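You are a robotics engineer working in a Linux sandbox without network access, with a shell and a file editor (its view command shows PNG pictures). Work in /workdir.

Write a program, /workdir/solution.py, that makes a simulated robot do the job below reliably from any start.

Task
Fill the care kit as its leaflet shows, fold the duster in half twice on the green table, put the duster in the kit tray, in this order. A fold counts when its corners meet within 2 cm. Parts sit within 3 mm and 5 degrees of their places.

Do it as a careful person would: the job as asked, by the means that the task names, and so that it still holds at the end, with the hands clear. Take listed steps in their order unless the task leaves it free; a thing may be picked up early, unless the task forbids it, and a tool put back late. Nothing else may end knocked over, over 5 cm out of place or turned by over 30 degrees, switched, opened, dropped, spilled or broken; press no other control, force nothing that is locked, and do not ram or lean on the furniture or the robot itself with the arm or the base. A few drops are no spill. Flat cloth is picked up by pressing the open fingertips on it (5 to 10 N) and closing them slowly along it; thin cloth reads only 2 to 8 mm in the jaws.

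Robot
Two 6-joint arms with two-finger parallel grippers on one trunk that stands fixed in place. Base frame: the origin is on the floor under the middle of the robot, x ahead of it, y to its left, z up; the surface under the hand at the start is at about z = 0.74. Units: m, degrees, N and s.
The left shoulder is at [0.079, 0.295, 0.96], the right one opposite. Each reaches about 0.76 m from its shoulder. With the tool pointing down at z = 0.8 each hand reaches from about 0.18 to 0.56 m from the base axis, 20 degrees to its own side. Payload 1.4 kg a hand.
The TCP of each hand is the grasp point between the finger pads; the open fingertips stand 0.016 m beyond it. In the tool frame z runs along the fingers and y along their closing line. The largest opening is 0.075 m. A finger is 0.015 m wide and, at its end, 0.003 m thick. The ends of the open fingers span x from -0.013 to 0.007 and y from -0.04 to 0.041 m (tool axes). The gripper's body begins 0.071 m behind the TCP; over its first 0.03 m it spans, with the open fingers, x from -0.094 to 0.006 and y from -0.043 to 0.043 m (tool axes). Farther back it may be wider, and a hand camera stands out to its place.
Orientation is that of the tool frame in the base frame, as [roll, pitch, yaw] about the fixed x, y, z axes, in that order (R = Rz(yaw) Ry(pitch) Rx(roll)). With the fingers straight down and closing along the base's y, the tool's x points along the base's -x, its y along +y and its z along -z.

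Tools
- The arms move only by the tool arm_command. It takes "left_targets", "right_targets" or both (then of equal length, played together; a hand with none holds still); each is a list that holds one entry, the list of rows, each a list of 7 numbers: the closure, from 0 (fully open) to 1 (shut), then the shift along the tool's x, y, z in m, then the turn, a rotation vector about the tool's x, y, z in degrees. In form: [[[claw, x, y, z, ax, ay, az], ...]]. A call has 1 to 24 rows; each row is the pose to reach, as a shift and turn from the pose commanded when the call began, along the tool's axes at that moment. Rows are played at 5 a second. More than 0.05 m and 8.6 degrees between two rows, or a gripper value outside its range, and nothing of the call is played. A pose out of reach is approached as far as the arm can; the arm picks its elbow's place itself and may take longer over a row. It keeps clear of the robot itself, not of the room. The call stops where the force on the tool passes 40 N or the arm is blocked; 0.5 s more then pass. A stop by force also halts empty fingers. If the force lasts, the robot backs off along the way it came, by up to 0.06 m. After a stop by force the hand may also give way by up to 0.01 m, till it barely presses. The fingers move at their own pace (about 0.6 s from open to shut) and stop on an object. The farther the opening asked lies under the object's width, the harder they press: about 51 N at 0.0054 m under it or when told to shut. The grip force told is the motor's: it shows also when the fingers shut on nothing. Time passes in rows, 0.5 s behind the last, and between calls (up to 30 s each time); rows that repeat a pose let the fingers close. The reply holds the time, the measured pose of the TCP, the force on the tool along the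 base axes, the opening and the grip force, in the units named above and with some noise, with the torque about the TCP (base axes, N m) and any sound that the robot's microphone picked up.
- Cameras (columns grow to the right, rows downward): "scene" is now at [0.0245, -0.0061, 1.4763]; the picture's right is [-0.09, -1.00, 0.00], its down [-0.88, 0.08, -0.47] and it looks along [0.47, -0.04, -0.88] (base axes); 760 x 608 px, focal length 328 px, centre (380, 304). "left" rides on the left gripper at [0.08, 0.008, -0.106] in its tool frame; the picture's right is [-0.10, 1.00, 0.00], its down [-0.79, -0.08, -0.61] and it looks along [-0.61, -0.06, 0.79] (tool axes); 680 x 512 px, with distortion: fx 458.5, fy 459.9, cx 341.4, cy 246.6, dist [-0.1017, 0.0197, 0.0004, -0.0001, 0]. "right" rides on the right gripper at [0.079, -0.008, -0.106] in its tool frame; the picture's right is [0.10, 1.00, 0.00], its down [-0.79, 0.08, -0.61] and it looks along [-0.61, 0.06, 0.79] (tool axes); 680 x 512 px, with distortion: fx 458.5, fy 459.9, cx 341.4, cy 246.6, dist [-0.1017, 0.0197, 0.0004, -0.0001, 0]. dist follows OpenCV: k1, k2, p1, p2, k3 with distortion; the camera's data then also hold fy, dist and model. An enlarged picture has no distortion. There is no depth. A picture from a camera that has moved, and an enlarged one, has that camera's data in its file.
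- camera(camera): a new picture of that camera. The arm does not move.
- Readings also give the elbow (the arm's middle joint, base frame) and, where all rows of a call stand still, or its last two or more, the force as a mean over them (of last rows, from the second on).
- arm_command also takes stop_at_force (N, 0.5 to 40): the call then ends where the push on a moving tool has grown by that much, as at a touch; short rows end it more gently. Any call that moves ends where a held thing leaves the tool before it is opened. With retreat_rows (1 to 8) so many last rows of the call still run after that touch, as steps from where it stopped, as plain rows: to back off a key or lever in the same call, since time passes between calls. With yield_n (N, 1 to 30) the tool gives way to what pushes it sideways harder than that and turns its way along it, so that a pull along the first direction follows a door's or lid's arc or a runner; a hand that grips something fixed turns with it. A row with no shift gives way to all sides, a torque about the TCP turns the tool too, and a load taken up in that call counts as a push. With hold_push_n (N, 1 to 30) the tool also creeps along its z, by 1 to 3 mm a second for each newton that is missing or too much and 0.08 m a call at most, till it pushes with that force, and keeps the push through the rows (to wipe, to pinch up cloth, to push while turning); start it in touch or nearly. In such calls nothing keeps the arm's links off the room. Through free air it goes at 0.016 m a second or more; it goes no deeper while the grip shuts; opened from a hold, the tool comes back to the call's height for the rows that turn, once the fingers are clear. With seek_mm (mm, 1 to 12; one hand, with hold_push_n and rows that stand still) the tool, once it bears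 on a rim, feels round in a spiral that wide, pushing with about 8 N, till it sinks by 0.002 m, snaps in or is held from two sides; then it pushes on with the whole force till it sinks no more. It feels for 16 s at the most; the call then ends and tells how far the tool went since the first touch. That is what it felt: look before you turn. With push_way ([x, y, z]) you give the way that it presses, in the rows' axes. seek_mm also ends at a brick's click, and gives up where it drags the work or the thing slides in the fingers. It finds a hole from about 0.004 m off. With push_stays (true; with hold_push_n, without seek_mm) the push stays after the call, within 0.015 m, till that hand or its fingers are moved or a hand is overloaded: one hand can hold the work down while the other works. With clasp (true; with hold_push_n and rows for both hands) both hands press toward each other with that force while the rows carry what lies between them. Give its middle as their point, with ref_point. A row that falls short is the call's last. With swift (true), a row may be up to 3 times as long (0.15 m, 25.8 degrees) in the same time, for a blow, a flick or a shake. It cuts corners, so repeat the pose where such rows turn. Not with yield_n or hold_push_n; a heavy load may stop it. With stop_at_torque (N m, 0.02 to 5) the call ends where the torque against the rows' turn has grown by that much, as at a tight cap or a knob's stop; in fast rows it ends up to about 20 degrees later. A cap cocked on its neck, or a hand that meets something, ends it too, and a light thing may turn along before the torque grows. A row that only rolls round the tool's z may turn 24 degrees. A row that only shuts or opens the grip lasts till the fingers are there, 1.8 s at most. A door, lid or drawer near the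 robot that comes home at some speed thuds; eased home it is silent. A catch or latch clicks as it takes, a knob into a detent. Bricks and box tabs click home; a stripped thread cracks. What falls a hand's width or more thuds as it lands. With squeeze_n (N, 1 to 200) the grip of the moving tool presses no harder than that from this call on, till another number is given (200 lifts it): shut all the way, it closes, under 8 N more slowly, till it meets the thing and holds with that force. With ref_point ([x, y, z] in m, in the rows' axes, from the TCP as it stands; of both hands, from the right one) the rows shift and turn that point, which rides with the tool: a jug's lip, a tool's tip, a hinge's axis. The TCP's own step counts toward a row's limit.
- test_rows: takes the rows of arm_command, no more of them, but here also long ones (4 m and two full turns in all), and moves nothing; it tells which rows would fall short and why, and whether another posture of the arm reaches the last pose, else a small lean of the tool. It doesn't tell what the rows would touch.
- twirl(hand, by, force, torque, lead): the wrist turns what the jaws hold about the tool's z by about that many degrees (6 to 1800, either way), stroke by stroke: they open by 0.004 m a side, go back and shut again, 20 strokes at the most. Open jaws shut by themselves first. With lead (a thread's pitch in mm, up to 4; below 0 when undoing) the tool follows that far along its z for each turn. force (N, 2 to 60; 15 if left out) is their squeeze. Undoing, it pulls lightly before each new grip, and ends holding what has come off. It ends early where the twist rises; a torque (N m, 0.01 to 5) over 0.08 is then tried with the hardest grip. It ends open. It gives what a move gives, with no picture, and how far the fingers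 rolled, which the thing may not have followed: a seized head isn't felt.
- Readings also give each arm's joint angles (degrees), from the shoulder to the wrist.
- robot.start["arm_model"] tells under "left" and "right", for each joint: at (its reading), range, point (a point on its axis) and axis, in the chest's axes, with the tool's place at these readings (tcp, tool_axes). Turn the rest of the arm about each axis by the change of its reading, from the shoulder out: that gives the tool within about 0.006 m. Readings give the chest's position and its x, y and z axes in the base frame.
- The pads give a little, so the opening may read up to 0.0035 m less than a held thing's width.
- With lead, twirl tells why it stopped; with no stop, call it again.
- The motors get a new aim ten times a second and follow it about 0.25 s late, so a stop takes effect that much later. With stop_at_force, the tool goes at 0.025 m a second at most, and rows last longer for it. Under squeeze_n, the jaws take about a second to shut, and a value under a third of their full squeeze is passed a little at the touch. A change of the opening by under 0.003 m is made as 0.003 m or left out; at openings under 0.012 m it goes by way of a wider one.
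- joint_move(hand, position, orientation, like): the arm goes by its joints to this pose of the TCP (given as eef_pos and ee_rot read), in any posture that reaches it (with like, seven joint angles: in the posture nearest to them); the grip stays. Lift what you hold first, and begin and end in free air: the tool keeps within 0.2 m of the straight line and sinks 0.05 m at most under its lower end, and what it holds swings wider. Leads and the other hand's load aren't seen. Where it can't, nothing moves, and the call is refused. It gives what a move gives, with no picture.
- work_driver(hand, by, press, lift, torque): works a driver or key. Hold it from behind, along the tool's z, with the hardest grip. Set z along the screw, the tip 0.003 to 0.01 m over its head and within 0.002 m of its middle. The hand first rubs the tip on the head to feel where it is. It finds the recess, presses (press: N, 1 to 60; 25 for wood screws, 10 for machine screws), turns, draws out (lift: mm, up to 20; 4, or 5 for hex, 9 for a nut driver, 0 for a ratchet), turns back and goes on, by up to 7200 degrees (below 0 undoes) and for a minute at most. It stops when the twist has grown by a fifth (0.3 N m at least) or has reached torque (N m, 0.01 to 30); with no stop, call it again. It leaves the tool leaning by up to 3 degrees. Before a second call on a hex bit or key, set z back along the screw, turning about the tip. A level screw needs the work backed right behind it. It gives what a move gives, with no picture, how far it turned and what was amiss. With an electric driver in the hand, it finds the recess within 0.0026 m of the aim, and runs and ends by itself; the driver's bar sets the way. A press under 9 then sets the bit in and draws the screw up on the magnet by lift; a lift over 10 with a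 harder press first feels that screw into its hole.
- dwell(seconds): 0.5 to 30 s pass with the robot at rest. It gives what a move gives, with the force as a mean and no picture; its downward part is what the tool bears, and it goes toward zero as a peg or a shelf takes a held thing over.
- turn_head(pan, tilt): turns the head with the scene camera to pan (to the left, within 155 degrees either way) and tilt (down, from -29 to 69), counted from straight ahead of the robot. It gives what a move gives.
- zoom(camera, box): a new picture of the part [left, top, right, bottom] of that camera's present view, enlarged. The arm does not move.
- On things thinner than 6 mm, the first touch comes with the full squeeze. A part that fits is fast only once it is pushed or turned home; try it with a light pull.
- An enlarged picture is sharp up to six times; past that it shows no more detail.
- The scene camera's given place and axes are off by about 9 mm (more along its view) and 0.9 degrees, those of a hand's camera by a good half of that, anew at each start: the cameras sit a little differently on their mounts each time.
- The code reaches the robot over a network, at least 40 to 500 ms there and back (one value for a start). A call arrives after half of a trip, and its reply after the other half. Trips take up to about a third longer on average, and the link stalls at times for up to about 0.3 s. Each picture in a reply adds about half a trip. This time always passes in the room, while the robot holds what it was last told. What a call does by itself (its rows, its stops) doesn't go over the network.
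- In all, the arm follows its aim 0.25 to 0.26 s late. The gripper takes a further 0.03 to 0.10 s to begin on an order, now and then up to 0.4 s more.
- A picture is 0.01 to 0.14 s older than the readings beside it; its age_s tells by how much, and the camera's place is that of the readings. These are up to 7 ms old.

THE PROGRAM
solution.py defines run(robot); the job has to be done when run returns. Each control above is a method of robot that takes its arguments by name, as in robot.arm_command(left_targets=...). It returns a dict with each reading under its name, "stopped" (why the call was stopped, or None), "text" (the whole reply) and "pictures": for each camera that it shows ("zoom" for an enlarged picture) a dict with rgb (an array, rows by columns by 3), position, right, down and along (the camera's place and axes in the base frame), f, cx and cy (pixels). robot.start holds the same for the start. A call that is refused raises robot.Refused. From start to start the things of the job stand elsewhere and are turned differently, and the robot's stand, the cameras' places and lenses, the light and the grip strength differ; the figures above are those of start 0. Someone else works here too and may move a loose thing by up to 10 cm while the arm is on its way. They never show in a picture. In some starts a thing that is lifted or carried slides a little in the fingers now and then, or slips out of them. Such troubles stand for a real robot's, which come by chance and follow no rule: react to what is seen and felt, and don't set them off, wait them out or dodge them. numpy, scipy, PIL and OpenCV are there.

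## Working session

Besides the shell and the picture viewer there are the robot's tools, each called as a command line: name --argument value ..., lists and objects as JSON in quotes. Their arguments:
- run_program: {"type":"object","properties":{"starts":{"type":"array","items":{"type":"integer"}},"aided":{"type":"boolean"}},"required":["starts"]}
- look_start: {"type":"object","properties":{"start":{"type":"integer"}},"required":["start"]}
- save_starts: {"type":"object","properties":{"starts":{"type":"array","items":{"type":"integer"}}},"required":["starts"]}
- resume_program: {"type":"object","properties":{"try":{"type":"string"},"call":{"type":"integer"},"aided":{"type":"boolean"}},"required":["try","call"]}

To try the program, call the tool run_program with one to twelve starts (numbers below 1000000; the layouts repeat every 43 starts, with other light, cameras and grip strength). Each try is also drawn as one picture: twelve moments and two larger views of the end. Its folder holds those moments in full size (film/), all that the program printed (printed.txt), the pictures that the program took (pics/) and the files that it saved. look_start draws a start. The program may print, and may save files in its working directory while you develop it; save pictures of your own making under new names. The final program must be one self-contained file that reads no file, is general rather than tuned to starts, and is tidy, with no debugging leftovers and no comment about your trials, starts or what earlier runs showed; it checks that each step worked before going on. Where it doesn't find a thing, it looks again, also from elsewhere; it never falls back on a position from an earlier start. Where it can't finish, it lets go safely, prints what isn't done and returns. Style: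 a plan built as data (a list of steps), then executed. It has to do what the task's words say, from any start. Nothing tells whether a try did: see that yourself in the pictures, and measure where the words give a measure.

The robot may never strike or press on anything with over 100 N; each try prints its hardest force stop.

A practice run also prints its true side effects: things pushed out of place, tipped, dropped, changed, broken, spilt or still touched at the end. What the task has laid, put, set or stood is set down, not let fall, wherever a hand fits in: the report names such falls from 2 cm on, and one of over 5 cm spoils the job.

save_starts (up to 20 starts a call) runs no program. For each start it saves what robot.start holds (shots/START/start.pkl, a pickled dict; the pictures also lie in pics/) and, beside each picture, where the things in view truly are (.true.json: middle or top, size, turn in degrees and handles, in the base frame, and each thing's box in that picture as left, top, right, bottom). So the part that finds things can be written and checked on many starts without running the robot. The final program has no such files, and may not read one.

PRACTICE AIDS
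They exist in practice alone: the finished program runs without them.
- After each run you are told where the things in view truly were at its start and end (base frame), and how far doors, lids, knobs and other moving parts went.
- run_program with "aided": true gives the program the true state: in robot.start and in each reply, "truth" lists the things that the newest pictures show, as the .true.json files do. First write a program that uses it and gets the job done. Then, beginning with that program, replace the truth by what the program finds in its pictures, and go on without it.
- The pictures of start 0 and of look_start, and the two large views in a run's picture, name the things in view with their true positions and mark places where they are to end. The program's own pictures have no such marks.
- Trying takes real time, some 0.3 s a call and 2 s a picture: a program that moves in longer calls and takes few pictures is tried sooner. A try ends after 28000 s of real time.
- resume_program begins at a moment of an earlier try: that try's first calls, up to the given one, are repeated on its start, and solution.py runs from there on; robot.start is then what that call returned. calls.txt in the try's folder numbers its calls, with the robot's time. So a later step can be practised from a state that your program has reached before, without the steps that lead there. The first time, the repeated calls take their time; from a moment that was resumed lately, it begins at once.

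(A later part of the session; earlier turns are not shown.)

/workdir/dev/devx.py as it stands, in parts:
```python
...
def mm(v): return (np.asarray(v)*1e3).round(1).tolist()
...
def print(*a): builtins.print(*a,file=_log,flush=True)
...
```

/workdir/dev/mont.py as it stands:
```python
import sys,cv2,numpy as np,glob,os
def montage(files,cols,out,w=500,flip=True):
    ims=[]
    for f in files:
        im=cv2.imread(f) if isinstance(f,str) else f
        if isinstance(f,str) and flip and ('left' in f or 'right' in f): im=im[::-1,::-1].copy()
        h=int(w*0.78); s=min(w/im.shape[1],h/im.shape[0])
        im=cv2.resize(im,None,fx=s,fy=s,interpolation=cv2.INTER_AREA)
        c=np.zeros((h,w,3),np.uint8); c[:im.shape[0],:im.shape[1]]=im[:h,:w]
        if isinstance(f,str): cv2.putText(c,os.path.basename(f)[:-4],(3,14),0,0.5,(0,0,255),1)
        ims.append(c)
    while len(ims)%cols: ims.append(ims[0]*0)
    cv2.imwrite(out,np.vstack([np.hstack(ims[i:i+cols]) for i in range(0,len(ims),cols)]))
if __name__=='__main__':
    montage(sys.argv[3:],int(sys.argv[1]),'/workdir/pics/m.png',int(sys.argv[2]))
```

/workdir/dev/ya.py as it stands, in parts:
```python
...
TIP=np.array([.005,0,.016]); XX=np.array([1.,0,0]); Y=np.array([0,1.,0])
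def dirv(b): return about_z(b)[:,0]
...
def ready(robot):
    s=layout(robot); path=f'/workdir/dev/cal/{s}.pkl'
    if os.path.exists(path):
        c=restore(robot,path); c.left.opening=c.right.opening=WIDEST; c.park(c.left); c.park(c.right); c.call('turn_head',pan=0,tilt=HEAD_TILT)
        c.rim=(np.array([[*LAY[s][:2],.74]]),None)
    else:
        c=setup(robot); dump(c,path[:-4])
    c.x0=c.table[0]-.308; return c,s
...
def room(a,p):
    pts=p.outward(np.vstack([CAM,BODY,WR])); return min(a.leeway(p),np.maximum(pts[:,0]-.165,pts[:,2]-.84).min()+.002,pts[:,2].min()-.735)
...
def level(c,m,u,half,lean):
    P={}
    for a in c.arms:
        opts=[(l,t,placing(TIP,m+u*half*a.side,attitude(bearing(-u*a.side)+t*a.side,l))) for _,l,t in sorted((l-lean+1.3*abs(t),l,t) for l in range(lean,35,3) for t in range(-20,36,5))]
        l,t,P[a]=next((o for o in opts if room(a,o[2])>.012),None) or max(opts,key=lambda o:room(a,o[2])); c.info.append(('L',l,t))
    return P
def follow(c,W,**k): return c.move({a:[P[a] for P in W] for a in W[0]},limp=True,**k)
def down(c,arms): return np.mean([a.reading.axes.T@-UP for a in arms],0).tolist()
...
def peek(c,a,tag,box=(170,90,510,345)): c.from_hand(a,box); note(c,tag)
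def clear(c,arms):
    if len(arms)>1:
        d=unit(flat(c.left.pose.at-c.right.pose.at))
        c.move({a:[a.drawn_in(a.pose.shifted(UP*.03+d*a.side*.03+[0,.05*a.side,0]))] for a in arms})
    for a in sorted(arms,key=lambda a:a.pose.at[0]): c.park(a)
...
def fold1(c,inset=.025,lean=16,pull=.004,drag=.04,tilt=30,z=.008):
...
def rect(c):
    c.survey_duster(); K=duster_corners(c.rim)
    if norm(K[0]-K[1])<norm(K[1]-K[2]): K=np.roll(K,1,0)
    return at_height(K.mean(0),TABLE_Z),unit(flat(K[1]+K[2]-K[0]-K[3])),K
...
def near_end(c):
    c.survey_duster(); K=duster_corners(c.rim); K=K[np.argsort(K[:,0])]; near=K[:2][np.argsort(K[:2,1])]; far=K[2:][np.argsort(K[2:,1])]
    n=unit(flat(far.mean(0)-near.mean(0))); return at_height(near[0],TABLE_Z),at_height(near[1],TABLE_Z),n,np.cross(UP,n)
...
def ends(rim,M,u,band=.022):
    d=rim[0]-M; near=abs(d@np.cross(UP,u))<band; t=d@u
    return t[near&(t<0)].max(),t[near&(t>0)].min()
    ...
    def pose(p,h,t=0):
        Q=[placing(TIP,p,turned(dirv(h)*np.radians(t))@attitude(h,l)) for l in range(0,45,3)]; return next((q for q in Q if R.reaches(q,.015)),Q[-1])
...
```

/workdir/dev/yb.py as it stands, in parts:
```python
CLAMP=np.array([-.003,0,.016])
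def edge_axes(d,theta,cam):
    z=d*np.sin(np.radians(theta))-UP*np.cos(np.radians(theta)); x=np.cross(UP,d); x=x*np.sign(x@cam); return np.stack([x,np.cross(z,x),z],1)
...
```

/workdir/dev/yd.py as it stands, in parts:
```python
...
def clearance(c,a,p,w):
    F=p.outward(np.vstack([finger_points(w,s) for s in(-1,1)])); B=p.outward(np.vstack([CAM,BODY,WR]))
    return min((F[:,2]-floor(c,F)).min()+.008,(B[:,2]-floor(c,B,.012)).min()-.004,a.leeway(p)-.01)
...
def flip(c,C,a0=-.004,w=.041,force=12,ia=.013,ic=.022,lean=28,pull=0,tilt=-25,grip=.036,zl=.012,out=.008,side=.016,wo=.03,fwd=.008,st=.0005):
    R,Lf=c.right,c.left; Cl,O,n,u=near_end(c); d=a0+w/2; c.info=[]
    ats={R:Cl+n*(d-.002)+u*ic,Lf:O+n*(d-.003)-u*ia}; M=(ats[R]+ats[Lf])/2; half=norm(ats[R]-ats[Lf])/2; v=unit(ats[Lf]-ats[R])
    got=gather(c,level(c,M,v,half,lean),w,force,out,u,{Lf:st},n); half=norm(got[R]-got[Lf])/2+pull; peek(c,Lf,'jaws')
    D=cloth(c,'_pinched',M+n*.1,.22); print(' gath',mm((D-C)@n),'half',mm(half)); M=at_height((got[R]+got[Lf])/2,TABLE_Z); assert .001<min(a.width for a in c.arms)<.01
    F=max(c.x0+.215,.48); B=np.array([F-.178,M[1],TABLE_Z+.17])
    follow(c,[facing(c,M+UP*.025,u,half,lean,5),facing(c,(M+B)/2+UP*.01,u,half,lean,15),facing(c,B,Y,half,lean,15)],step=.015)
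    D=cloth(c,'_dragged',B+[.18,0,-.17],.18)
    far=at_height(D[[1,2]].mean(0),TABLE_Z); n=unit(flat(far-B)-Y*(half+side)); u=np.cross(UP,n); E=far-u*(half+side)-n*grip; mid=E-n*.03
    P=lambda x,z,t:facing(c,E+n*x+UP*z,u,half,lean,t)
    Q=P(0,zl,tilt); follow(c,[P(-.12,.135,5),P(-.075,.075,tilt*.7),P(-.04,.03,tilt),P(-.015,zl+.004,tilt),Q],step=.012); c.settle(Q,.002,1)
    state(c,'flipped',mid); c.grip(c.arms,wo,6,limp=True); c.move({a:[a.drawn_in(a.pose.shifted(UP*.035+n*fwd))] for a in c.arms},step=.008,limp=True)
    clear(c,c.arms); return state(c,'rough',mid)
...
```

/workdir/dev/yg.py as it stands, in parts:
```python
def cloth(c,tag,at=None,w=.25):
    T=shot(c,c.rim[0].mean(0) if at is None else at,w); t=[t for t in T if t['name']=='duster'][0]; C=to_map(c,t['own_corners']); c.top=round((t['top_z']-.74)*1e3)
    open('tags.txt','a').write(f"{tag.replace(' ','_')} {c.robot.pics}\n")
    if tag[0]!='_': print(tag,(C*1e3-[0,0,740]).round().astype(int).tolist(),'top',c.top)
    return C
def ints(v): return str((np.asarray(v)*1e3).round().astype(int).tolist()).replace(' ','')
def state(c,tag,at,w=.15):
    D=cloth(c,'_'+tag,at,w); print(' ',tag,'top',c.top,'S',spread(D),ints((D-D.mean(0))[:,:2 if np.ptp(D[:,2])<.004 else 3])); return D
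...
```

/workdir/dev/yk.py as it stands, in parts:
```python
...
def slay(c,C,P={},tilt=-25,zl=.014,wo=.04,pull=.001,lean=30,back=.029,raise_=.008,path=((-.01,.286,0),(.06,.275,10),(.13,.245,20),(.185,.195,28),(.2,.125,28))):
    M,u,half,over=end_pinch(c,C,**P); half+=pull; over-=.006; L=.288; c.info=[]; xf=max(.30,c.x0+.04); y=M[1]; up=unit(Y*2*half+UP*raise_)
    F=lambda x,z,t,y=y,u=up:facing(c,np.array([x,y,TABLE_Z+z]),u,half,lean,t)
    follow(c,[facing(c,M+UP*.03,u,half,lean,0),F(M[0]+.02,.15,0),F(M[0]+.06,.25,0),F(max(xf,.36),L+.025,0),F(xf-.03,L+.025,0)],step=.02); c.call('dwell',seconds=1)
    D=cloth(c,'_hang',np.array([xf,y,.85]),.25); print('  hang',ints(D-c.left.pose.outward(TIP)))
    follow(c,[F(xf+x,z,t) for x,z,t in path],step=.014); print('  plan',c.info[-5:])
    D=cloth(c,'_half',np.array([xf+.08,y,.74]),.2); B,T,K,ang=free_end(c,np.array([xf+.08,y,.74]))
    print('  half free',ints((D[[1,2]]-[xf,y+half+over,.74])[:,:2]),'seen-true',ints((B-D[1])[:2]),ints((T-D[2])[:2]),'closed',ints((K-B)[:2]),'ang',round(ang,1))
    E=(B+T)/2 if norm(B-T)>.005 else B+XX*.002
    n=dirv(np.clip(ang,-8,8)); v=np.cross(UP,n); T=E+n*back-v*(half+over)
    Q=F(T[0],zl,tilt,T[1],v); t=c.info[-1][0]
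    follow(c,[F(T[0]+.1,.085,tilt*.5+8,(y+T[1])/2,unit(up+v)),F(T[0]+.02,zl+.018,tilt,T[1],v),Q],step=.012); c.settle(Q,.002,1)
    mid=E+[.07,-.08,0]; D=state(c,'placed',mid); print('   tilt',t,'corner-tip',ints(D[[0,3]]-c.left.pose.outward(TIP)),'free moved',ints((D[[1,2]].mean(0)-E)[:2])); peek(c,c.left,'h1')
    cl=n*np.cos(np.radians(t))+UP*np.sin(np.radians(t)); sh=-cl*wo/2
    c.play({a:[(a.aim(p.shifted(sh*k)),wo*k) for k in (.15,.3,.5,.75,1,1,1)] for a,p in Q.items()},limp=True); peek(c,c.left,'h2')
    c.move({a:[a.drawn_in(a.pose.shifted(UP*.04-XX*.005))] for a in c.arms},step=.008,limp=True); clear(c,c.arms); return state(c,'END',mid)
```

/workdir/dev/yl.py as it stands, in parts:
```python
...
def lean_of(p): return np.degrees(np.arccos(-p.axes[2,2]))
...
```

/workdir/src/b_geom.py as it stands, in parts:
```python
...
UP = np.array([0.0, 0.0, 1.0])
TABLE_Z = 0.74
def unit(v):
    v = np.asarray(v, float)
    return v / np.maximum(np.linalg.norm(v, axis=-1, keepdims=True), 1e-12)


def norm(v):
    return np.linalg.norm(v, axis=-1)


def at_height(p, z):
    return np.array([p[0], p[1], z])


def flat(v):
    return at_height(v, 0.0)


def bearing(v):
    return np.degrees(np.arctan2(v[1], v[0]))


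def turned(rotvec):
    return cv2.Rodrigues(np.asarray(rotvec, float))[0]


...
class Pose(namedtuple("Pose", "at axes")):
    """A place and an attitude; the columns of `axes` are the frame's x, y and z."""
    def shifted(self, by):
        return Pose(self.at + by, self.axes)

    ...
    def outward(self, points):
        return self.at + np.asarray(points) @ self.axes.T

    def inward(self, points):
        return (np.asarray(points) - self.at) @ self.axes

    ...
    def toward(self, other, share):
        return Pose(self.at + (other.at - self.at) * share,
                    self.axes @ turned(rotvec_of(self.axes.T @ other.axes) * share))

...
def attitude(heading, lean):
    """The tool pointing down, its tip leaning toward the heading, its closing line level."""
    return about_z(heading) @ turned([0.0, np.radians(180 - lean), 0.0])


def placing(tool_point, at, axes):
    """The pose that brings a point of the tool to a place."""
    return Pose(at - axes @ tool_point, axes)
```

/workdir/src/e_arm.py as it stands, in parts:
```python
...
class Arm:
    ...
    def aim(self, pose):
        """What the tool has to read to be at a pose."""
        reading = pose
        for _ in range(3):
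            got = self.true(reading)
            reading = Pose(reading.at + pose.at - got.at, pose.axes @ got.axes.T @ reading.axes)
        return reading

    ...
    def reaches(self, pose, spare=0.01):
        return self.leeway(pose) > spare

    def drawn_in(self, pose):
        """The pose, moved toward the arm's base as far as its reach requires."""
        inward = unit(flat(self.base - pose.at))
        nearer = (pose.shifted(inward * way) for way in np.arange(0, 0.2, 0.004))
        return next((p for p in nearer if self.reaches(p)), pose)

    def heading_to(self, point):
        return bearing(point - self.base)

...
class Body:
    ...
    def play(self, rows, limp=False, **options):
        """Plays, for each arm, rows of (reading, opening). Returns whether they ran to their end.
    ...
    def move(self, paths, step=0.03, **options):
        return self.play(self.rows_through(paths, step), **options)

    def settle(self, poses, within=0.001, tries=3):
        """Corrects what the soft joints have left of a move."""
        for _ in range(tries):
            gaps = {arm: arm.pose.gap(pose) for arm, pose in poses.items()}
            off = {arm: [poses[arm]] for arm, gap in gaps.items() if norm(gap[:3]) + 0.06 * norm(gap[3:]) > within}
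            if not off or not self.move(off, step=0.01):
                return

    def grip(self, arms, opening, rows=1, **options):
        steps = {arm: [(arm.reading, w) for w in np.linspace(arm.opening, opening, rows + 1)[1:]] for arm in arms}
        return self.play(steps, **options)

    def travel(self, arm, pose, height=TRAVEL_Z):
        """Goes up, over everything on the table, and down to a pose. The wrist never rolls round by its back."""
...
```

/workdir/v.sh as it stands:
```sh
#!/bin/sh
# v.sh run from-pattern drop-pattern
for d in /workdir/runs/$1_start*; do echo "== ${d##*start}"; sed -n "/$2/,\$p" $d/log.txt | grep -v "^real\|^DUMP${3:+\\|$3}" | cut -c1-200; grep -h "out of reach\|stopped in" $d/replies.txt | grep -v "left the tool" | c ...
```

```bash
cd /workdir && cat > dev/yn.py <<'EOF'
def spin(c,way=1,offset=15,r=.10,force=3,stretch=.002,rows=22,gy=.015):
    M,u,K=rect(c); u=u*np.sign(-u[1]*way); h=bearing(u); G=np.array([np.clip(.46,c.x0+.18,c.x0+.228),max(0.,c.table[1]+gy),TABLE_Z])
    def at(k): return {a:M+(G-M)*[min(1,1.5*k),np.clip(2*k-1,0,1),0]-way*a.side*dirv(h*(1-k)-offset*way)*(r+stretch*k) for a in c.arms}
    def path(k):
        P={}
        for a,p in at(k).items():
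            head=.45*a.heading_to(p)-.55*90*a.side
            P[a]=next((q for q in (placing(TIP,p,attitude(head-(head-a.heading_to(p))*max(0,l-34)/14,l)) for l in range(22,45)) if a.reaches(q,.015)),placing(TIP,p,attitude(a.heading_to(p),44)))
        return P
    P=path(0); c.grip(c.arms,0)
    for a,p in P.items(): c.travel(a,p.shifted(UP*.03),height=.84)
    c.move({a:[p.shifted(UP*.006)] for a,p in P.items()},step=.01); pw=down(c,c.arms)
    c.grip(list(P),0,7,hold_push_n=force,push_way=pw); dz={a:(a.pose.outward(TIP)-P[a].outward(TIP))[2] for a in P}
    W=[path(k) for k in np.linspace(0,1,rows+1)[1:]]; W+=W[-1:]*2
    c.play({a:[(a.aim(w[a].shifted(UP*dz[a])),0) for w in W] for a in P},limp=True,hold_push_n=force,push_way=pw)
    c.move({a:[a.pose.shifted(UP*.04)] for a in P},step=.01); clear(c,list(P))
    C=cloth(c,'_turned',G); print('spun',c.stopped,'GAPS',ints((C[3]-C[0])[:2]),ints((C[2]-C[1])[:2]),'angle',round(bearing(way*(C[1]+C[2]-C[0]-C[3])))); return C
def arch(c,P,w0,w1,force):
    arms=list(P); c.grip(arms,w0)
    for a,p in P.items(): c.travel(a,p.shifted(-p.axes[:,2]*.04),height=.84)
    low={a:p.shifted(UP*.006) for a,p in P.items()}
    c.move({a:[p] for a,p in low.items()},step=.01); c.settle(low)
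    ws=[w0]*7+np.repeat(np.linspace(w0,w1,9)[1:],2).tolist()+[w1]
    c.play({a:[(a.reading,x) for x in ws] for a in arms},limp=True,hold_push_n=force,push_way=down(c,arms))
    print(' arch',[ints(a.pose.outward(TIP)-p.outward(TIP)) for a,p in P.items()],c.stopped and c.stopped[:60]); return np.mean([a.pose.outward(TIP) for a in arms],0)
def lower_tip(A,w): return np.array([.0015,-np.sign(A[2,1])*(w/2+.0035),.016])
def spatula(a,at,u,theta,w):
    A=edge_axes(-u*a.side,theta,-XX); return placing(lower_tip(A,w),at,A)
BOX=(130,60,550,376)
def face_grip(c,C,D=.09,th=(65,48),w=(.056,.05),depth=(.024,.026),gap=.002,ia=.017,stroke=.028,force=9,shut=(53,48)):
    R,Lf=c.right,c.left; c.info=[]; Cl,O,n,u=near_end(c); rel=lambda E:ints(np.c_[(E-C)@n,(E-C)@u][[0,3,1,2]])
    M=(Cl+O)/2+n*D; t0,t1=ends(c.rim,M,u,.03); M=M+u*(t0+t1)/2; half=(t1-t0)/2
    got=arch(c,level(c,M,u,half-.019,26),.075,.075-stroke,force); M=M+n*((got-M)@n)
    c.move({a:[a.pose.shifted(UP*.012),a.pose.shifted(UP*.05+u*a.side*.03)] for a in c.arms},step=.008,limp=True)
    th,w,depth,shut=(dict(zip(c.arms,v)) for v in(th,w,depth,shut))
    P=lambda a,x,d,z=gap:spatula(a,M+n*x+u*a.side*(half-d)+UP*z,u,th[a],w[a])
    for a in c.arms: c.grip([a],w[a],limp=True)
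    O={a:P(a,0,-.014) for a in c.arms}
    c.move({a:[P(a,0,-.025,.04),P(a,0,-.014,.006)] for a in c.arms},step=.02,limp=True); c.settle(O,tries=2); print(' room',[round(room(a,P(a,-D+.03,depth[a]))*1e3) for a in c.arms],c.stopped)
    E=cloth(c,'_arched',M,.2); print('  arched',rel(E),'top',c.top); peek(c,Lf,'mouth',BOX)
    c.move({a:[P(a,0,depth[a])]*2 for a in c.arms},step=.006,limp=True); E=cloth(c,'_in',M,.2); print('  in',rel(E),[ints(a.pose.at-P(a,0,depth[a]).at) for a in c.arms],c.stopped); peek(c,Lf,'inl',BOX); peek(c,R,'inr',BOX)
    x=0
    for k in range(4):
        goal=(max((E[[0,3]]-M)@n)+ia-.003)
        if k and abs(goal-x)<.003: break
        x=goal if k else goal+.012
        c.move({a:[P(a,x,depth[a])]*2 for a in c.arms},step=.006,limp=True); E=cloth(c,'_trace',M,.2); print('  trace',mm(x),rel(E),'z',ints(E[[0,3],2]-.74),c.stopped); peek(c,Lf,f'tr{k}',BOX)
    S=lambda a,k:spatula(a,M+n*x+u*a.side*(half-depth[a])+UP*(gap+.002*k),u,th[a]+(shut[a]-th[a])*k,w[a]*(1-k))
    c.play({a:[(a.aim(S(a,k)),w[a]*(1-k)) for k in [.15,.3,.45,.6,.75,1,1,1,1]] for a in c.arms},limp=True)
    E=cloth(c,'_clamped',M,.2); tip=Lf.pose.outward(CLAMP); print('  clamped',rel(E),'corner-tip',ints(Lf.pose.inward(E[[0,3]])-CLAMP),[(mm(a.width),round(a.squeeze)) for a in c.arms]); peek(c,Lf,'cl',BOX); peek(c,R,'cr',BOX)
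    return n,u,E
def fflip(c,C,G={},lean=40,tilt=-22,zl=.022,ahead=-.012,wo=.03,sweep=.03,side=.018,F=.47):
    R,Lf=c.right,c.left; n,u,E=face_grip(c,C,**G); got={a:a.pose.outward(CLAMP) for a in c.arms}; A0={a:a.pose.axes for a in c.arms}; c.info=[]
    half=norm(flat(got[Lf]-got[R]))/2+.001; M=at_height((got[Lf]+got[R])/2,TABLE_Z); F=max(c.x0+.2,F); B=np.array([F-.178,M[1],TABLE_Z+.175])
    def P(m,u,k,l,t):
        Q={}
        for a in c.arms:
            opts=[placing(CLAMP,m+u*half*a.side,Pose(m,A0[a]).toward(Pose(m,turned(-u*np.radians(tt))@attitude(bearing(-u*a.side),ll)),k).axes) for _,ll,tt in sorted((abs(ll-l)+abs(tt-t),ll,tt) for ll in range(l-20,l+1,4) for tt in range(t,t+41,4))]
            Q[a]=next((q for q in opts if clearance(c,a,q,0)>0),None) or max(opts,key=lambda q:clearance(c,a,q,0)); c.info.append(round(lean_of(Q[a])))
        return Q
    follow(c,[P(M+UP*.03,u,.1,55,0),P(M*.6+B*.4+UP*.01,u,.5,55,10),P(B,Y,1,55,15)],step=.015)
    D=cloth(c,'_dragged',B+[.18,0,-.17],.18); print('  dragged far',ints((D[2]-D[1])[:2]),'held',ints(Lf.pose.inward(D[[0,3]])-CLAMP)); peek(c,Lf,'up',BOX)
    far=at_height(D[[1,2]].mean(0),TABLE_Z); n=unit(flat(far-B)-Y*(half+side)); u=np.cross(UP,n); E=far-u*(half+side)+n*ahead; mid=E-n*.03
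    Q=P(E+UP*zl,u,1,lean,tilt); follow(c,[P(E-n*.12+UP*.145,u,1,55,0),P(E-n*.075+UP*.09,u,1,55,tilt+8),P(E-n*.035+UP*.045,u,1,lean+5,tilt),Q],step=.012); c.settle(Q,.002,1)
    print('  plan',c.info,[round(np.degrees(np.arcsin(abs(a.pose.axes[2,1])))) for a in c.arms]); state(c,'laid',mid); peek(c,Lf,'h1',BOX)
    c.grip(c.arms,wo,5,limp=True); state(c,'open',mid); peek(c,Lf,'h2',BOX)
    c.move({a:[a.drawn_in(a.pose.shifted(n*sweep*f+UP*z+u*a.side*o)) for f,z,o in((1,.002,0),(1.3,.04,.01))] for a in c.arms},step=.008,limp=True)
    clear(c,c.arms); return state(c,'END',mid)
EOF
cat > dev/y1.py <<'EOF'
def experiment(robot):
    c,s=ready(robot); fold1(c); C=spin(c,1)
    P={0:dict(G=dict(D=.09)),8:dict(G=dict(D=.07,th=(55,48),w=(.045,.05))),10:dict(G=dict(D=.07,th=(70,48),w=(.075,.05))),14:dict(G=dict(D=.11,th=(60,48)),sweep=.0),28:dict(G=dict(D=.09,th=(70,48),w=(.075,.05),depth=(.03,.026))),29:dict(G=dict(D=.06,th=(65,48)),sweep=.015)}[s]; print('VAR',P)
    fflip(c,C,**P)
EOF
./mk.sh dev/ya.py dev/yb.py dev/yd.py dev/yg.py dev/yk.py dev/yl.py dev/yn.py dev/y1.py; cat dev/pick.py
```

```text
import sys,re,os
# pick.py RUN "starts" tags...  -> montage of the head zooms logged with these tags (+N: Nth picture after)
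run,starts=sys.argv[1],sys.argv[2].split(); out=[]
for s in starts:
    d=f'/workdir/runs/{run}_start{s}'; idx=dict(l.split()[:2] for l in open(d+'/tags.txt')) if os.path.exists(d+'/tags.txt') else {}
    P=sorted(f for f in os.listdir(d+'/pics') if f.endswith('.png'))
    for t in sys.argv[4:]:
        m=re.match(r'(.*?)([+-]\d+)?$',t); n=idx.get(m[1])
        if n is None: out.append(f'{d}/pics/000_scene.png'); continue
        k=int(n)+2; out.append(f'{d}/pics/'+P[min(len(P)-1,k+int(m[2] or 0))])
os.system(f'python3 /workdir/dev/mont.py {len(sys.argv)-4} {sys.argv[3]} '+' '.join(out))
```

run_program --starts '[0,8,10,14,28,29]' --aided true

```text
start 0: the program ran to its end; ended at 165 s after 89 calls; force stops 0; side effects: none; picture: runs/054_start0/film.png
truly, at the start (base frame, m): polish tin middle [0.356, 0.335, 0.755], turned 120.0 degrees; oil bottle middle [0.445, 0.283, 0.779], turned 68.0 degrees; buffing brush middle [0.637, 0.288, 0.759], turned 42.0 degrees; filler stick middle [0.701, 0.227, 0.765], turned -64.0 degrees; filler stick middle [0.264, 0.264, 0.765], turned -78.0 degrees; duster middle [0.423, 0.032, 0.74], its own corners [[0.253, 0.196, 0.741], [0.262, -0.128, 0.741], [0.585, -0.125, 0.741], [0.576, 0.198, 0.741]], 100% lying open; green table top [0.535, -0.02, 0.74], turned -90.0 degrees; kit tray top [0.389, -0.286, 0.745], turned -90.0 degrees; kit tray middle [0.43, -0.286, 0.753], turned -90.0 degrees
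truly, at the end (base frame, m): polish tin middle [0.356, 0.335, 0.755], turned 120.0 degrees; oil bottle middle [0.445, 0.283, 0.779], turned 68.0 degrees; buffing brush middle [0.637, 0.288, 0.759], turned 42.0 degrees; filler stick middle [0.701, 0.227, 0.765], turned -64.0 degrees; filler stick middle [0.264, 0.264, 0.765], turned -78.0 degrees; duster middle [0.475, 0.026, 0.749], its own corners [[0.359, 0.009, 0.741], [0.484, 0.085, 0.741], [0.469, 0.101, 0.741], [0.435, 0.094, 0.756]], 23% lying open; green table top [0.535, -0.02, 0.74], turned -90.0 degrees; kit tray top [0.389, -0.286, 0.745], turned -90.0 degrees

start 8: the program ran to its end; ended at 179 s after 86 calls; force stops 0; side effects: none; picture: runs/054_start8/film.png
truly, at the start (base frame, m): polish tin middle [0.301, 0.248, 0.755], turned 179.0 degrees; oil bottle middle [0.621, 0.328, 0.779], turned 78.0 degrees; buffing brush middle [0.386, 0.275, 0.759], turned 40.0 degrees; filler stick middle [0.478, 0.333, 0.765], turned -32.0 degrees; filler stick middle [0.456, 0.285, 0.765], turned -167.0 degrees; duster middle [0.434, 0.024, 0.74], its own corners [[0.269, 0.193, 0.741], [0.268, -0.131, 0.741], [0.591, -0.137, 0.741], [0.592, 0.186, 0.741]], 100% lying open; green table top [0.535, -0.02, 0.74], turned -90.0 degrees; kit tray top [0.389, -0.286, 0.745], turned -90.0 degrees; kit tray middle [0.43, -0.286, 0.753], turned -90.0 degrees
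truly, at the end (base frame, m): polish tin middle [0.301, 0.248, 0.755], turned 179.0 degrees; oil bottle middle [0.621, 0.328, 0.779], turned 78.0 degrees; buffing brush middle [0.386, 0.275, 0.759], turned 40.0 degrees; filler stick middle [0.478, 0.333, 0.765], turned -32.0 degrees; filler stick middle [0.456, 0.285, 0.765], turned -167.0 degrees; duster middle [0.362, 0.03, 0.75], its own corners [[0.346, 0.118, 0.743], [0.333, 0.1, 0.741], [0.356, 0.112, 0.741], [0.342, 0.116, 0.744]], 22% lying open; green table top [0.535, -0.02, 0.74], turned -90.0 degrees; kit tray top [0.389, -0.286, 0.745], turned -90.0 degrees

start 10: the program ran to its end; ended at 152 s after 88 calls; force stops 0; side effects: duster on the floor; picture: runs/054_start10/film.png
truly, at the start (base frame, m): polish tin middle [0.428, 0.342, 0.755], turned -80.0 degrees; oil bottle middle [0.648, 0.422, 0.779], turned -50.0 degrees; buffing brush middle [0.514, 0.308, 0.759], turned -131.0 degrees; filler stick middle [0.561, 0.388, 0.765], turned 73.0 degrees; filler stick middle [0.338, 0.396, 0.765], turned 82.0 degrees; duster middle [0.489, 0.084, 0.74], its own corners [[0.312, 0.242, 0.741], [0.333, -0.081, 0.741], [0.655, -0.067, 0.741], [0.635, 0.256, 0.741]], 100% lying open; green table top [0.585, 0.03, 0.74], turned -90.0 degrees; kit tray top [0.439, -0.236, 0.745], turned -90.0 degrees; kit tray middle [0.48, -0.236, 0.753], turned -90.0 degrees
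truly, at the end (base frame, m): polish tin middle [0.428, 0.342, 0.755], turned -80.0 degrees; oil bottle middle [0.648, 0.422, 0.779], turned -50.0 degrees; buffing brush middle [0.514, 0.308, 0.759], turned -131.0 degrees; filler stick middle [0.561, 0.388, 0.765], turned 73.0 degrees; filler stick middle [0.338, 0.396, 0.765], turned 82.0 degrees; duster middle [0.241, 0.046, 0.038], its own corners [[0.226, 0.149, 0.001], [0.367, 0.147, 0.001], [0.258, -0.11, 0.001], [0.172, 0.092, 0.083]], 45% lying open; green table top [0.585, 0.03, 0.74], turned -90.0 degrees; kit tray top [0.439, -0.236, 0.745], turned -90.0 degrees; kit tray middle [0.48, -0.236, 0.753], turned -90.0 degrees

start 14: the program ran to its end; ended at 146 s after 82 calls; force stops 0; side effects: duster on the floor; picture: runs/054_start14/film.png
truly, at the start (base frame, m): polish tin middle [0.423, 0.418, 0.755], turned 28.0 degrees; oil bottle middle [0.679, 0.383, 0.779], turned -144.0 degrees; buffing brush middle [0.544, 0.39, 0.759], turned 39.0 degrees; filler stick middle [0.738, 0.304, 0.765], turned 170.0 degrees; filler stick middle [0.523, 0.318, 0.765], turned 159.0 degrees; duster middle [0.537, 0.109, 0.74], its own corners [[0.358, 0.264, 0.741], [0.383, -0.058, 0.741], [0.705, -0.04, 0.741], [0.68, 0.282, 0.741]], 100% lying open; green table top [0.635, 0.03, 0.74], turned -90.0 degrees; kit tray top [0.489, -0.236, 0.745], turned -90.0 degrees; kit tray middle [0.53, -0.236, 0.753], turned -90.0 degrees
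truly, at the end (base frame, m): polish tin middle [0.423, 0.418, 0.755], turned 28.0 degrees; oil bottle middle [0.679, 0.383, 0.779], turned -144.0 degrees; buffing brush middle [0.544, 0.39, 0.759], turned 39.0 degrees; filler stick middle [0.738, 0.304, 0.765], turned 170.0 degrees; filler stick middle [0.523, 0.318, 0.765], turned 159.0 degrees; duster middle [0.285, 0.083, 0.022], its own corners [[0.215, 0.024, 0.07], [0.402, 0.156, 0.018], [0.408, 0.025, 0.001], [0.158, 0.08, 0.047]], 32% lying open; green table top [0.635, 0.03, 0.74], turned -90.0 degrees; kit tray top [0.489, -0.236, 0.745], turned -90.0 degrees

start 28: the program ran to its end; ended at 156 s after 89 calls; force stops 0; side effects: none; picture: runs/054_start28/film.png
truly, at the start (base frame, m): polish tin middle [0.632, 0.287, 0.755], turned 166.0 degrees; oil bottle middle [0.336, 0.251, 0.779], turned -75.0 degrees; buffing brush middle [0.282, 0.401, 0.759], turned -177.0 degrees; filler stick middle [0.551, 0.331, 0.765], turned 133.0 degrees; filler stick middle [0.334, 0.373, 0.765], turned -18.0 degrees; duster middle [0.435, 0.049, 0.74], its own corners [[0.238, 0.181, 0.741], [0.303, -0.136, 0.741], [0.621, -0.077, 0.741], [0.556, 0.239, 0.741]], 100% lying open; green table top [0.535, -0.02, 0.74], turned -90.0 degrees; kit tray top [0.389, -0.286, 0.745], turned -90.0 degrees; kit tray middle [0.43, -0.286, 0.753], turned -90.0 degrees
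truly, at the end (base frame, m): polish tin middle [0.632, 0.287, 0.755], turned 166.0 degrees; oil bottle middle [0.336, 0.251, 0.779], turned -75.0 degrees; buffing brush middle [0.282, 0.401, 0.759], turned -177.0 degrees; filler stick middle [0.551, 0.331, 0.765], turned 133.0 degrees; filler stick middle [0.334, 0.373, 0.765], turned -18.0 degrees; duster middle [0.474, 0.031, 0.752], its own corners [[0.38, -0.033, 0.747], [0.472, 0.079, 0.741], [0.437, 0.102, 0.741], [0.449, 0.112, 0.76]], 22% lying open; green table top [0.535, -0.02, 0.74], turned -90.0 degrees; kit tray top [0.389, -0.286, 0.745], turned -90.0 degrees

start 29: the program ran to its end; ended at 164 s after 85 calls; force stops 0; side effects: none; picture: runs/054_start29/film.png
truly, at the start (base frame, m): polish tin middle [0.556, 0.252, 0.755], turned -106.0 degrees; oil bottle middle [0.402, 0.236, 0.779], turned -160.0 degrees; buffing brush middle [0.468, 0.302, 0.759], turned -52.0 degrees; filler stick middle [0.468, 0.389, 0.765], turned -61.0 degrees; filler stick middle [0.609, 0.331, 0.765], turned 7.0 degrees; duster middle [0.549, 0.019, 0.74], its own corners [[0.373, 0.178, 0.741], [0.391, -0.145, 0.741], [0.714, -0.133, 0.741], [0.696, 0.189, 0.741]], 100% lying open; green table top [0.635, -0.02, 0.74], turned -90.0 degrees; kit tray top [0.489, -0.286, 0.745], turned -90.0 degrees; kit tray middle [0.53, -0.286, 0.753], turned -90.0 degrees
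truly, at the end (base frame, m): polish tin middle [0.556, 0.252, 0.755], turned -106.0 degrees; oil bottle middle [0.402, 0.236, 0.779], turned -160.0 degrees; buffing brush middle [0.468, 0.302, 0.759], turned -52.0 degrees; filler stick middle [0.468, 0.389, 0.765], turned -61.0 degrees; filler stick middle [0.609, 0.331, 0.765], turned 7.0 degrees; duster middle [0.387, -0.013, 0.747], its own corners [[0.31, 0.035, 0.752], [0.431, 0.035, 0.741], [0.434, 0.061, 0.741], [0.409, 0.073, 0.744]], 23% lying open; green table top [0.635, -0.02, 0.74], turned -90.0 degrees; kit tray top [0.489, -0.286, 0.745], turned -90.0 degrees
```

```bash
cd /workdir && ./v.sh 054 spun
```

```text
== 0
spun None GAPS [4,-5] [3,1] angle -4
VAR {'G': {'D': 0.09}}
 arch ['[1,4,1]', '[2,4,-1]'] None
 room [13, 37] None
  arched [[12,7],[11,7],[-16,11],[-14,10]] top 20
  in [[13,5],[14,4],[-16,12],[-15,11]] ['[-1,0,0]', '[-1,0,4]'] None
  trace -54.5 [[-28,0],[-28,0],[-45,11],[-43,10]] z [1,2] None
  trace -108.3 [[-77,4],[-77,3],[-96,11],[-94,12]] z [1,2] None
  trace -156.8 [[-80,2],[-80,2],[-102,14],[-100,13]] z [1,2] None
  trace -160.7 [[-84,1],[-83,1],[-106,17],[-105,16]] z [1,2] None
  clamped [[-100,-14],[-102,-13],[-130,32],[-128,32]] corner-tip [[64,53,0],[62,39,-3]] [(47.5, 0), (43.0, 0)]
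  dragged far [6,0] held [[76,50,4],[57,33,-5]]
  plan [62, 47, 58, 46, 56, 56, 45, 29, 55, 55, 56, 56, 49, 32] [22, 6]
  laid top 60 S 145.1 [[-75,-70,-6],[44,12,-7],[28,27,-7],[3,31,18]]
  open top 56 S 147.9 [[-77,-68,-4],[47,13,-5],[32,28,-4],[-2,27,13]]
  END top 55 S 146.3 [[-77,-65,-4],[47,14,-4],[32,29,-4],[-2,22,11]]
right hand out of reach, approached as far as the arm can: row 1 (row 1: the arm would meet the robot's body; short by 0.005 m and
right hand out of reach, approached as far as the arm can: row 1 (row 1: the arm would meet the robot's body; short by 0.006 m and
right hand out of reach, approached as far as the arm can: row 1 (row 1: the arm would meet the robot's body; short by 0.027 m and
== 10
spun None GAPS [4,-3] [6,0] angle -2
VAR {'G': {'D': 0.07, 'th': (70, 48), 'w': (0.075, 0.05)}}
 arch ['[-1,-2,0]', '[0,-2,-1]'] None
 room [13, 37] None
  arched [[0,-4],[0,-4],[-15,3],[-16,4]] top 26
  in [[-2,0],[1,0],[-15,3],[-16,4]] ['[-1,-1,-1]', '[0,-1,0]'] None
  trace -45.1 [[-42,-4],[-40,-3],[-57,16],[-58,17]] z [1,2] None
  trace -98.0 [[-30,-4],[-39,-5],[-110,18],[-110,19]] z [-56,-47] None
  trace -92.1 [[-36,-3],[-43,-1],[-110,18],[-110,19]] z [-59,-44] None
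  trace -98.2 [[-31,-3],[-40,-3],[-113,18],[-113,19]] z [-64,-51] None
  clamped [[-28,-7],[-42,3],[-113,17],[-114,18]] corner-tip [[10,75,33],[21,53,7]] [(1.9, 58), (1.9, 57)]
  dragged far [-41,82] held [[63,-27,168],[59,9,17]]
  plan [54, 47, 53, 48, 56, 56, 45, 20, 35, 55, 37, 37, 42, 25] [23, 3]
  laid top 88 S 206.6 [[-50,-44,-7],[-30,-38,-71],[22,33,-18],[58,49,95]]
  open top -628 S 279.2 [[-30,79,-20],[111,78,-20],[3,-179,-20],[-84,22,62]]
  END top -628 S 279.2 [[-30,79,-20],[111,78,-20],[3,-179,-20],[-84,22,62]]
left hand out of reach, approached as far as the arm can: row 13 (row 13: joint 6 at its end (1 is at the shoulder); short by 0.00
right hand out of reach, approached as far as the arm can: row 7 (row 7: the arm would meet the robot's body; short by 0.004 m and
right hand out of reach, approached as far as the arm can: row 1 (row 1: the arm would meet the robot's body; short by 0.009 m and
== 14
spun None GAPS [1,-4] [5,0] angle -6
VAR {'G': {'D': 0.11, 'th': (60, 48)}, 'sweep': 0.0}
 arch ['[1,0,-1]', '[2,-1,-2]'] None
 room [21, 37] None
  arched [[12,0],[14,1],[-14,5],[-14,4]] top 26
  in [[5,2],[11,4],[-14,5],[-15,5]] ['[-1,1,-2]', '[-1,0,1]'] None
  trace -78.1 [[-37,11],[-33,12],[-48,3],[-49,2]] z [1,2] None
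  trace -133.4 [[-32,11],[-39,9],[-100,-1],[-102,-1]] z [-52,-43] None
  clamped [[-36,11],[-40,7],[-101,-1],[-102,-1]] corner-tip [[25,60,-4],[28,47,-4]] [(2.1, 56), (1.9, 56)]
  dragged far [-23,47] held [[78,-5,0],[66,-15,5]]
  plan [53, 49, 53, 51, 56, 56, 35, 20, 35, 55, 37, 37, 36, 25] [16, 2]
  laid top 94 S 166.5 [[31,28,56],[-31,-48,-79],[-16,-5,-36],[16,25,59]]
  open top -657 S 260.1 [[-81,-47,36],[106,85,-16],[112,-46,-33],[-138,9,13]]
  END top -657 S 260.1 [[-81,-47,36],[106,85,-16],[112,-46,-33],[-138,9,13]]
left hand out of reach, approached as far as the arm can: row 12 (row 12: joint 6 at its end (1 is at the shoulder); short by 0.00
left hand out of reach, approached as far as the arm can: row 2 (row 2: joint 6 at its end (1 is at the shoulder); short by 0.013 
right hand out of reach, approached as far as the arm can: row 12 (row 12: the arm would meet the robot's body; short by 0.005 m a
== 28
spun None GAPS [6,-4] [4,1] angle -4
VAR {'G': {'D': 0.09, 'th': (70, 48), 'w': (0.075, 0.05), 'depth': (0.03, 0.026)}}
 arch ['[0,0,1]', '[-1,0,0]'] None
 room [13, 37] None
  arched [[11,2],[10,2],[-15,2],[-15,2]] top 25
  in [[16,4],[13,3],[-16,3],[-16,2]] ['[-2,0,0]', '[0,0,1]'] None
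  trace -51.1 [[-17,6],[-23,3],[-41,6],[-40,6]] z [1,2] None
  trace -99.2 [[-71,0],[-76,-2],[-91,15],[-91,15]] z [1,2] None
  trace -152.0 [[-91,-3],[-98,-4],[-115,18],[-115,18]] z [-11,-5] None
  trace -173.3 [[-93,-8],[-100,-7],[-120,21],[-120,21]] z [-20,-12] None
  clamped [[-92,-10],[-99,-8],[-120,21],[-120,21]] corner-tip [[59,73,-11],[60,60,-13]] [(64.0, 0), (43.0, 0)]
  dragged far [4,1] held [[65,69,-6],[51,37,-20]]
  plan [67, 47, 61, 47, 56, 56, 45, 32, 55, 55, 56, 56, 49, 38] [22, 2]
  laid top 65 S 156.0 [[-53,-96,3],[40,13,-10],[5,36,-9],[9,47,16]]
  open top 60 S 160.0 [[-52,-99,0],[40,13,-8],[5,36,-8],[8,49,15]]
  END top 46 S 161.1 [[-55,-98,0],[38,14,-6],[3,37,-6],[15,47,13]]
right hand out of reach, approached as far as the arm can: row 4 (row 4: the arm would meet the robot's body; short by 0.004 m and
right hand out of reach, approached as far as the arm can: row 1 (row 1: the arm would meet the robot's body; short by 0.005 m and
left hand out of reach, approached as far as the arm can: row 1 (row 1: the arm would meet the robot's body; short by 0.017 m and 
== 29
spun None GAPS [3,-5] [5,-2] angle -2
VAR {'G': {'D': 0.06, 'th': (65, 48)}, 'sweep': 0.015}
 arch ['[0,-2,-1]', '[0,1,-1]'] None
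 room [13, 37] None
  arched [[0,-4],[0,-2],[-14,-3],[-15,-3]] top 24
  in [[6,2],[4,4],[-14,-3],[-15,-3]] ['[0,0,1]', '[-1,-1,0]'] None
  trace -30.9 [[-10,1],[-15,-1],[-17,-6],[-18,-5]] z [1,2] None
  trace -60.0 [[-22,11],[-35,1],[-33,-13],[-34,-12]] z [1,8] None
  trace -71.7 [[-23,11],[-36,0],[-33,-13],[-34,-12]] z [1,18] None
  clamped [[-25,10],[-32,0],[-33,-13],[-34,-13]] corner-tip [[22,30,-29],[26,-1,-32]] [(1.8, 56), (1.8, 56)]
  dragged far [9,31] held [[84,-20,92],[17,-14,-28]]
  plan [54, 49, 53, 51, 56, 56, 43, 41, 55, 55, 56, 56, 49, 49] [18, 21]
  laid top 64 S 126.7 [[-87,-19,1],[33,-13,-13],[35,13,-13],[19,19,26]]
  open top 47 S 128.1 [[-87,-18,2],[35,-16,-9],[38,10,-9],[14,24,14]]
  END top 33 S 127.2 [[-86,-17,8],[35,-16,-3],[38,10,-3],[13,22,0]]
== 8
spun None GAPS [5,-4] [5,1] angle -4
VAR {'G': {'D': 0.07, 'th': (55, 48), 'w': (0.045, 0.05)}}
 arch ['[1,2,1]', '[0,1,-1]'] None
 room [24, 37] None
  arched [[6,1],[6,1],[-19,15],[-18,14]] top 20
  in [[6,3],[7,3],[-19,15],[-18,14]] ['[-1,1,0]', '[1,0,1]'] None
  trace -40.3 [[-18,-1],[-17,-1],[-29,11],[-28,10]] z [1,6] None
  trace -76.1 [[-28,-8],[-25,-7],[-30,10],[-30,9]] z [13,18] None
  trace -83.7 [[-28,-8],[-25,-7],[-30,10],[-30,9]] z [13,19] None
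  clamped [[-25,-10],[-23,-9],[-30,10],[-29,9]] corner-tip [[26,1,-23],[19,-2,-22]] [(2.1, 58), (2.4, 58)]
  dragged far [26,13] held [[22,1,-19],[19,0,-23]]
  plan [54, 47, 53, 51, 56, 56, 45, 41, 55, 55, 56, 56, 49, 49] [21, 22]
  laid top 68 S 30.6 [[2,-4,10],[-13,-3,-12],[9,7,-12],[1,0,15]]
  open top 55 S 25.1 [[-1,6,3],[-11,-10,-4],[12,2,-5],[1,2,4]]
  END top 51 S 25.9 [[2,6],[-11,-11],[12,0],[-2,5]]
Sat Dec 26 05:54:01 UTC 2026
```

```bash
cd /workdir && python3 dev/pick.py 054 "0 8 29 28" 330 mouth inl tr0 tr1 cl
```

```text
(no output)
```

View /workdir/pics/m.png

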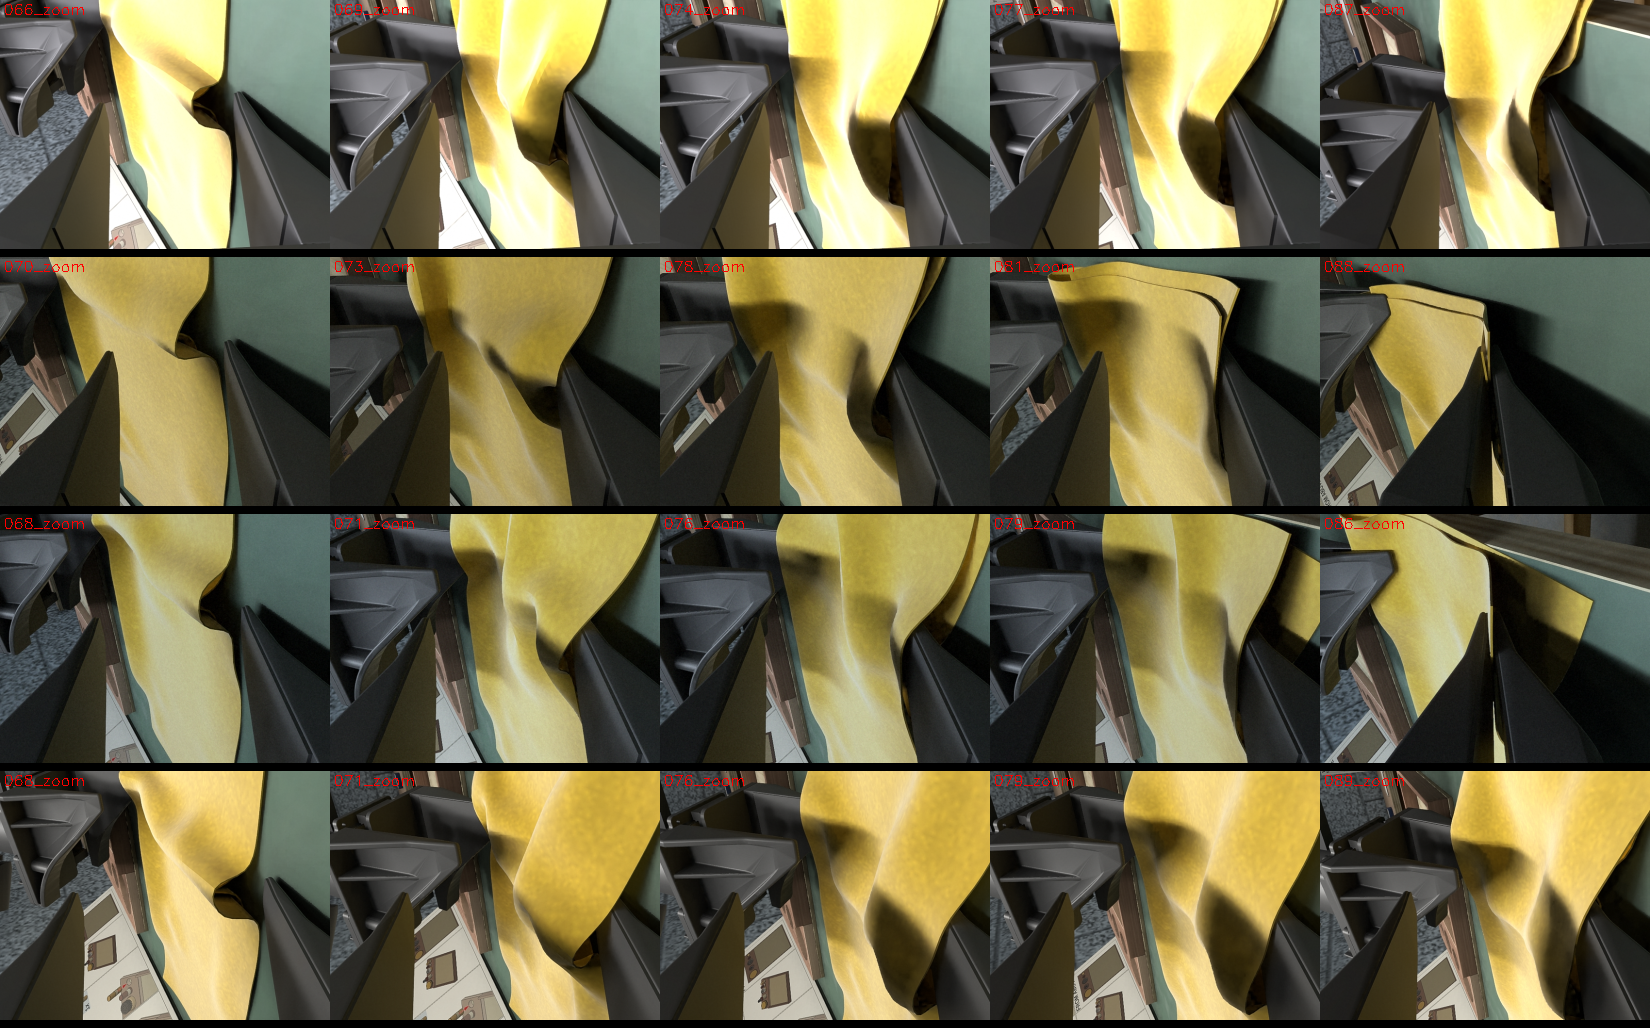

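```bash
cd /workdir && python3 dev/pick.py 054 "8 29" 400 _arched _in _clamped cr _dragged up _laid h1 && python3 - <<'EOF'
import os,re
d='/workdir/runs/054_start8'; idx=dict(l.split()[:2] for l in open(d+'/tags.txt')); P=sorted(f for f in os.listdir(d+'/pics') if f.endswith('.png'))
os.system('python3 /workdir/dev/mont.py 4 410 '+' '.join(f'{d}/pics/'+P[int(idx[t])+2] for t in '_arched _in _trace _clamped cr _dragged up _laid h1 _open h2 _END'.split()))
EOF
```

```text
(no output)
```

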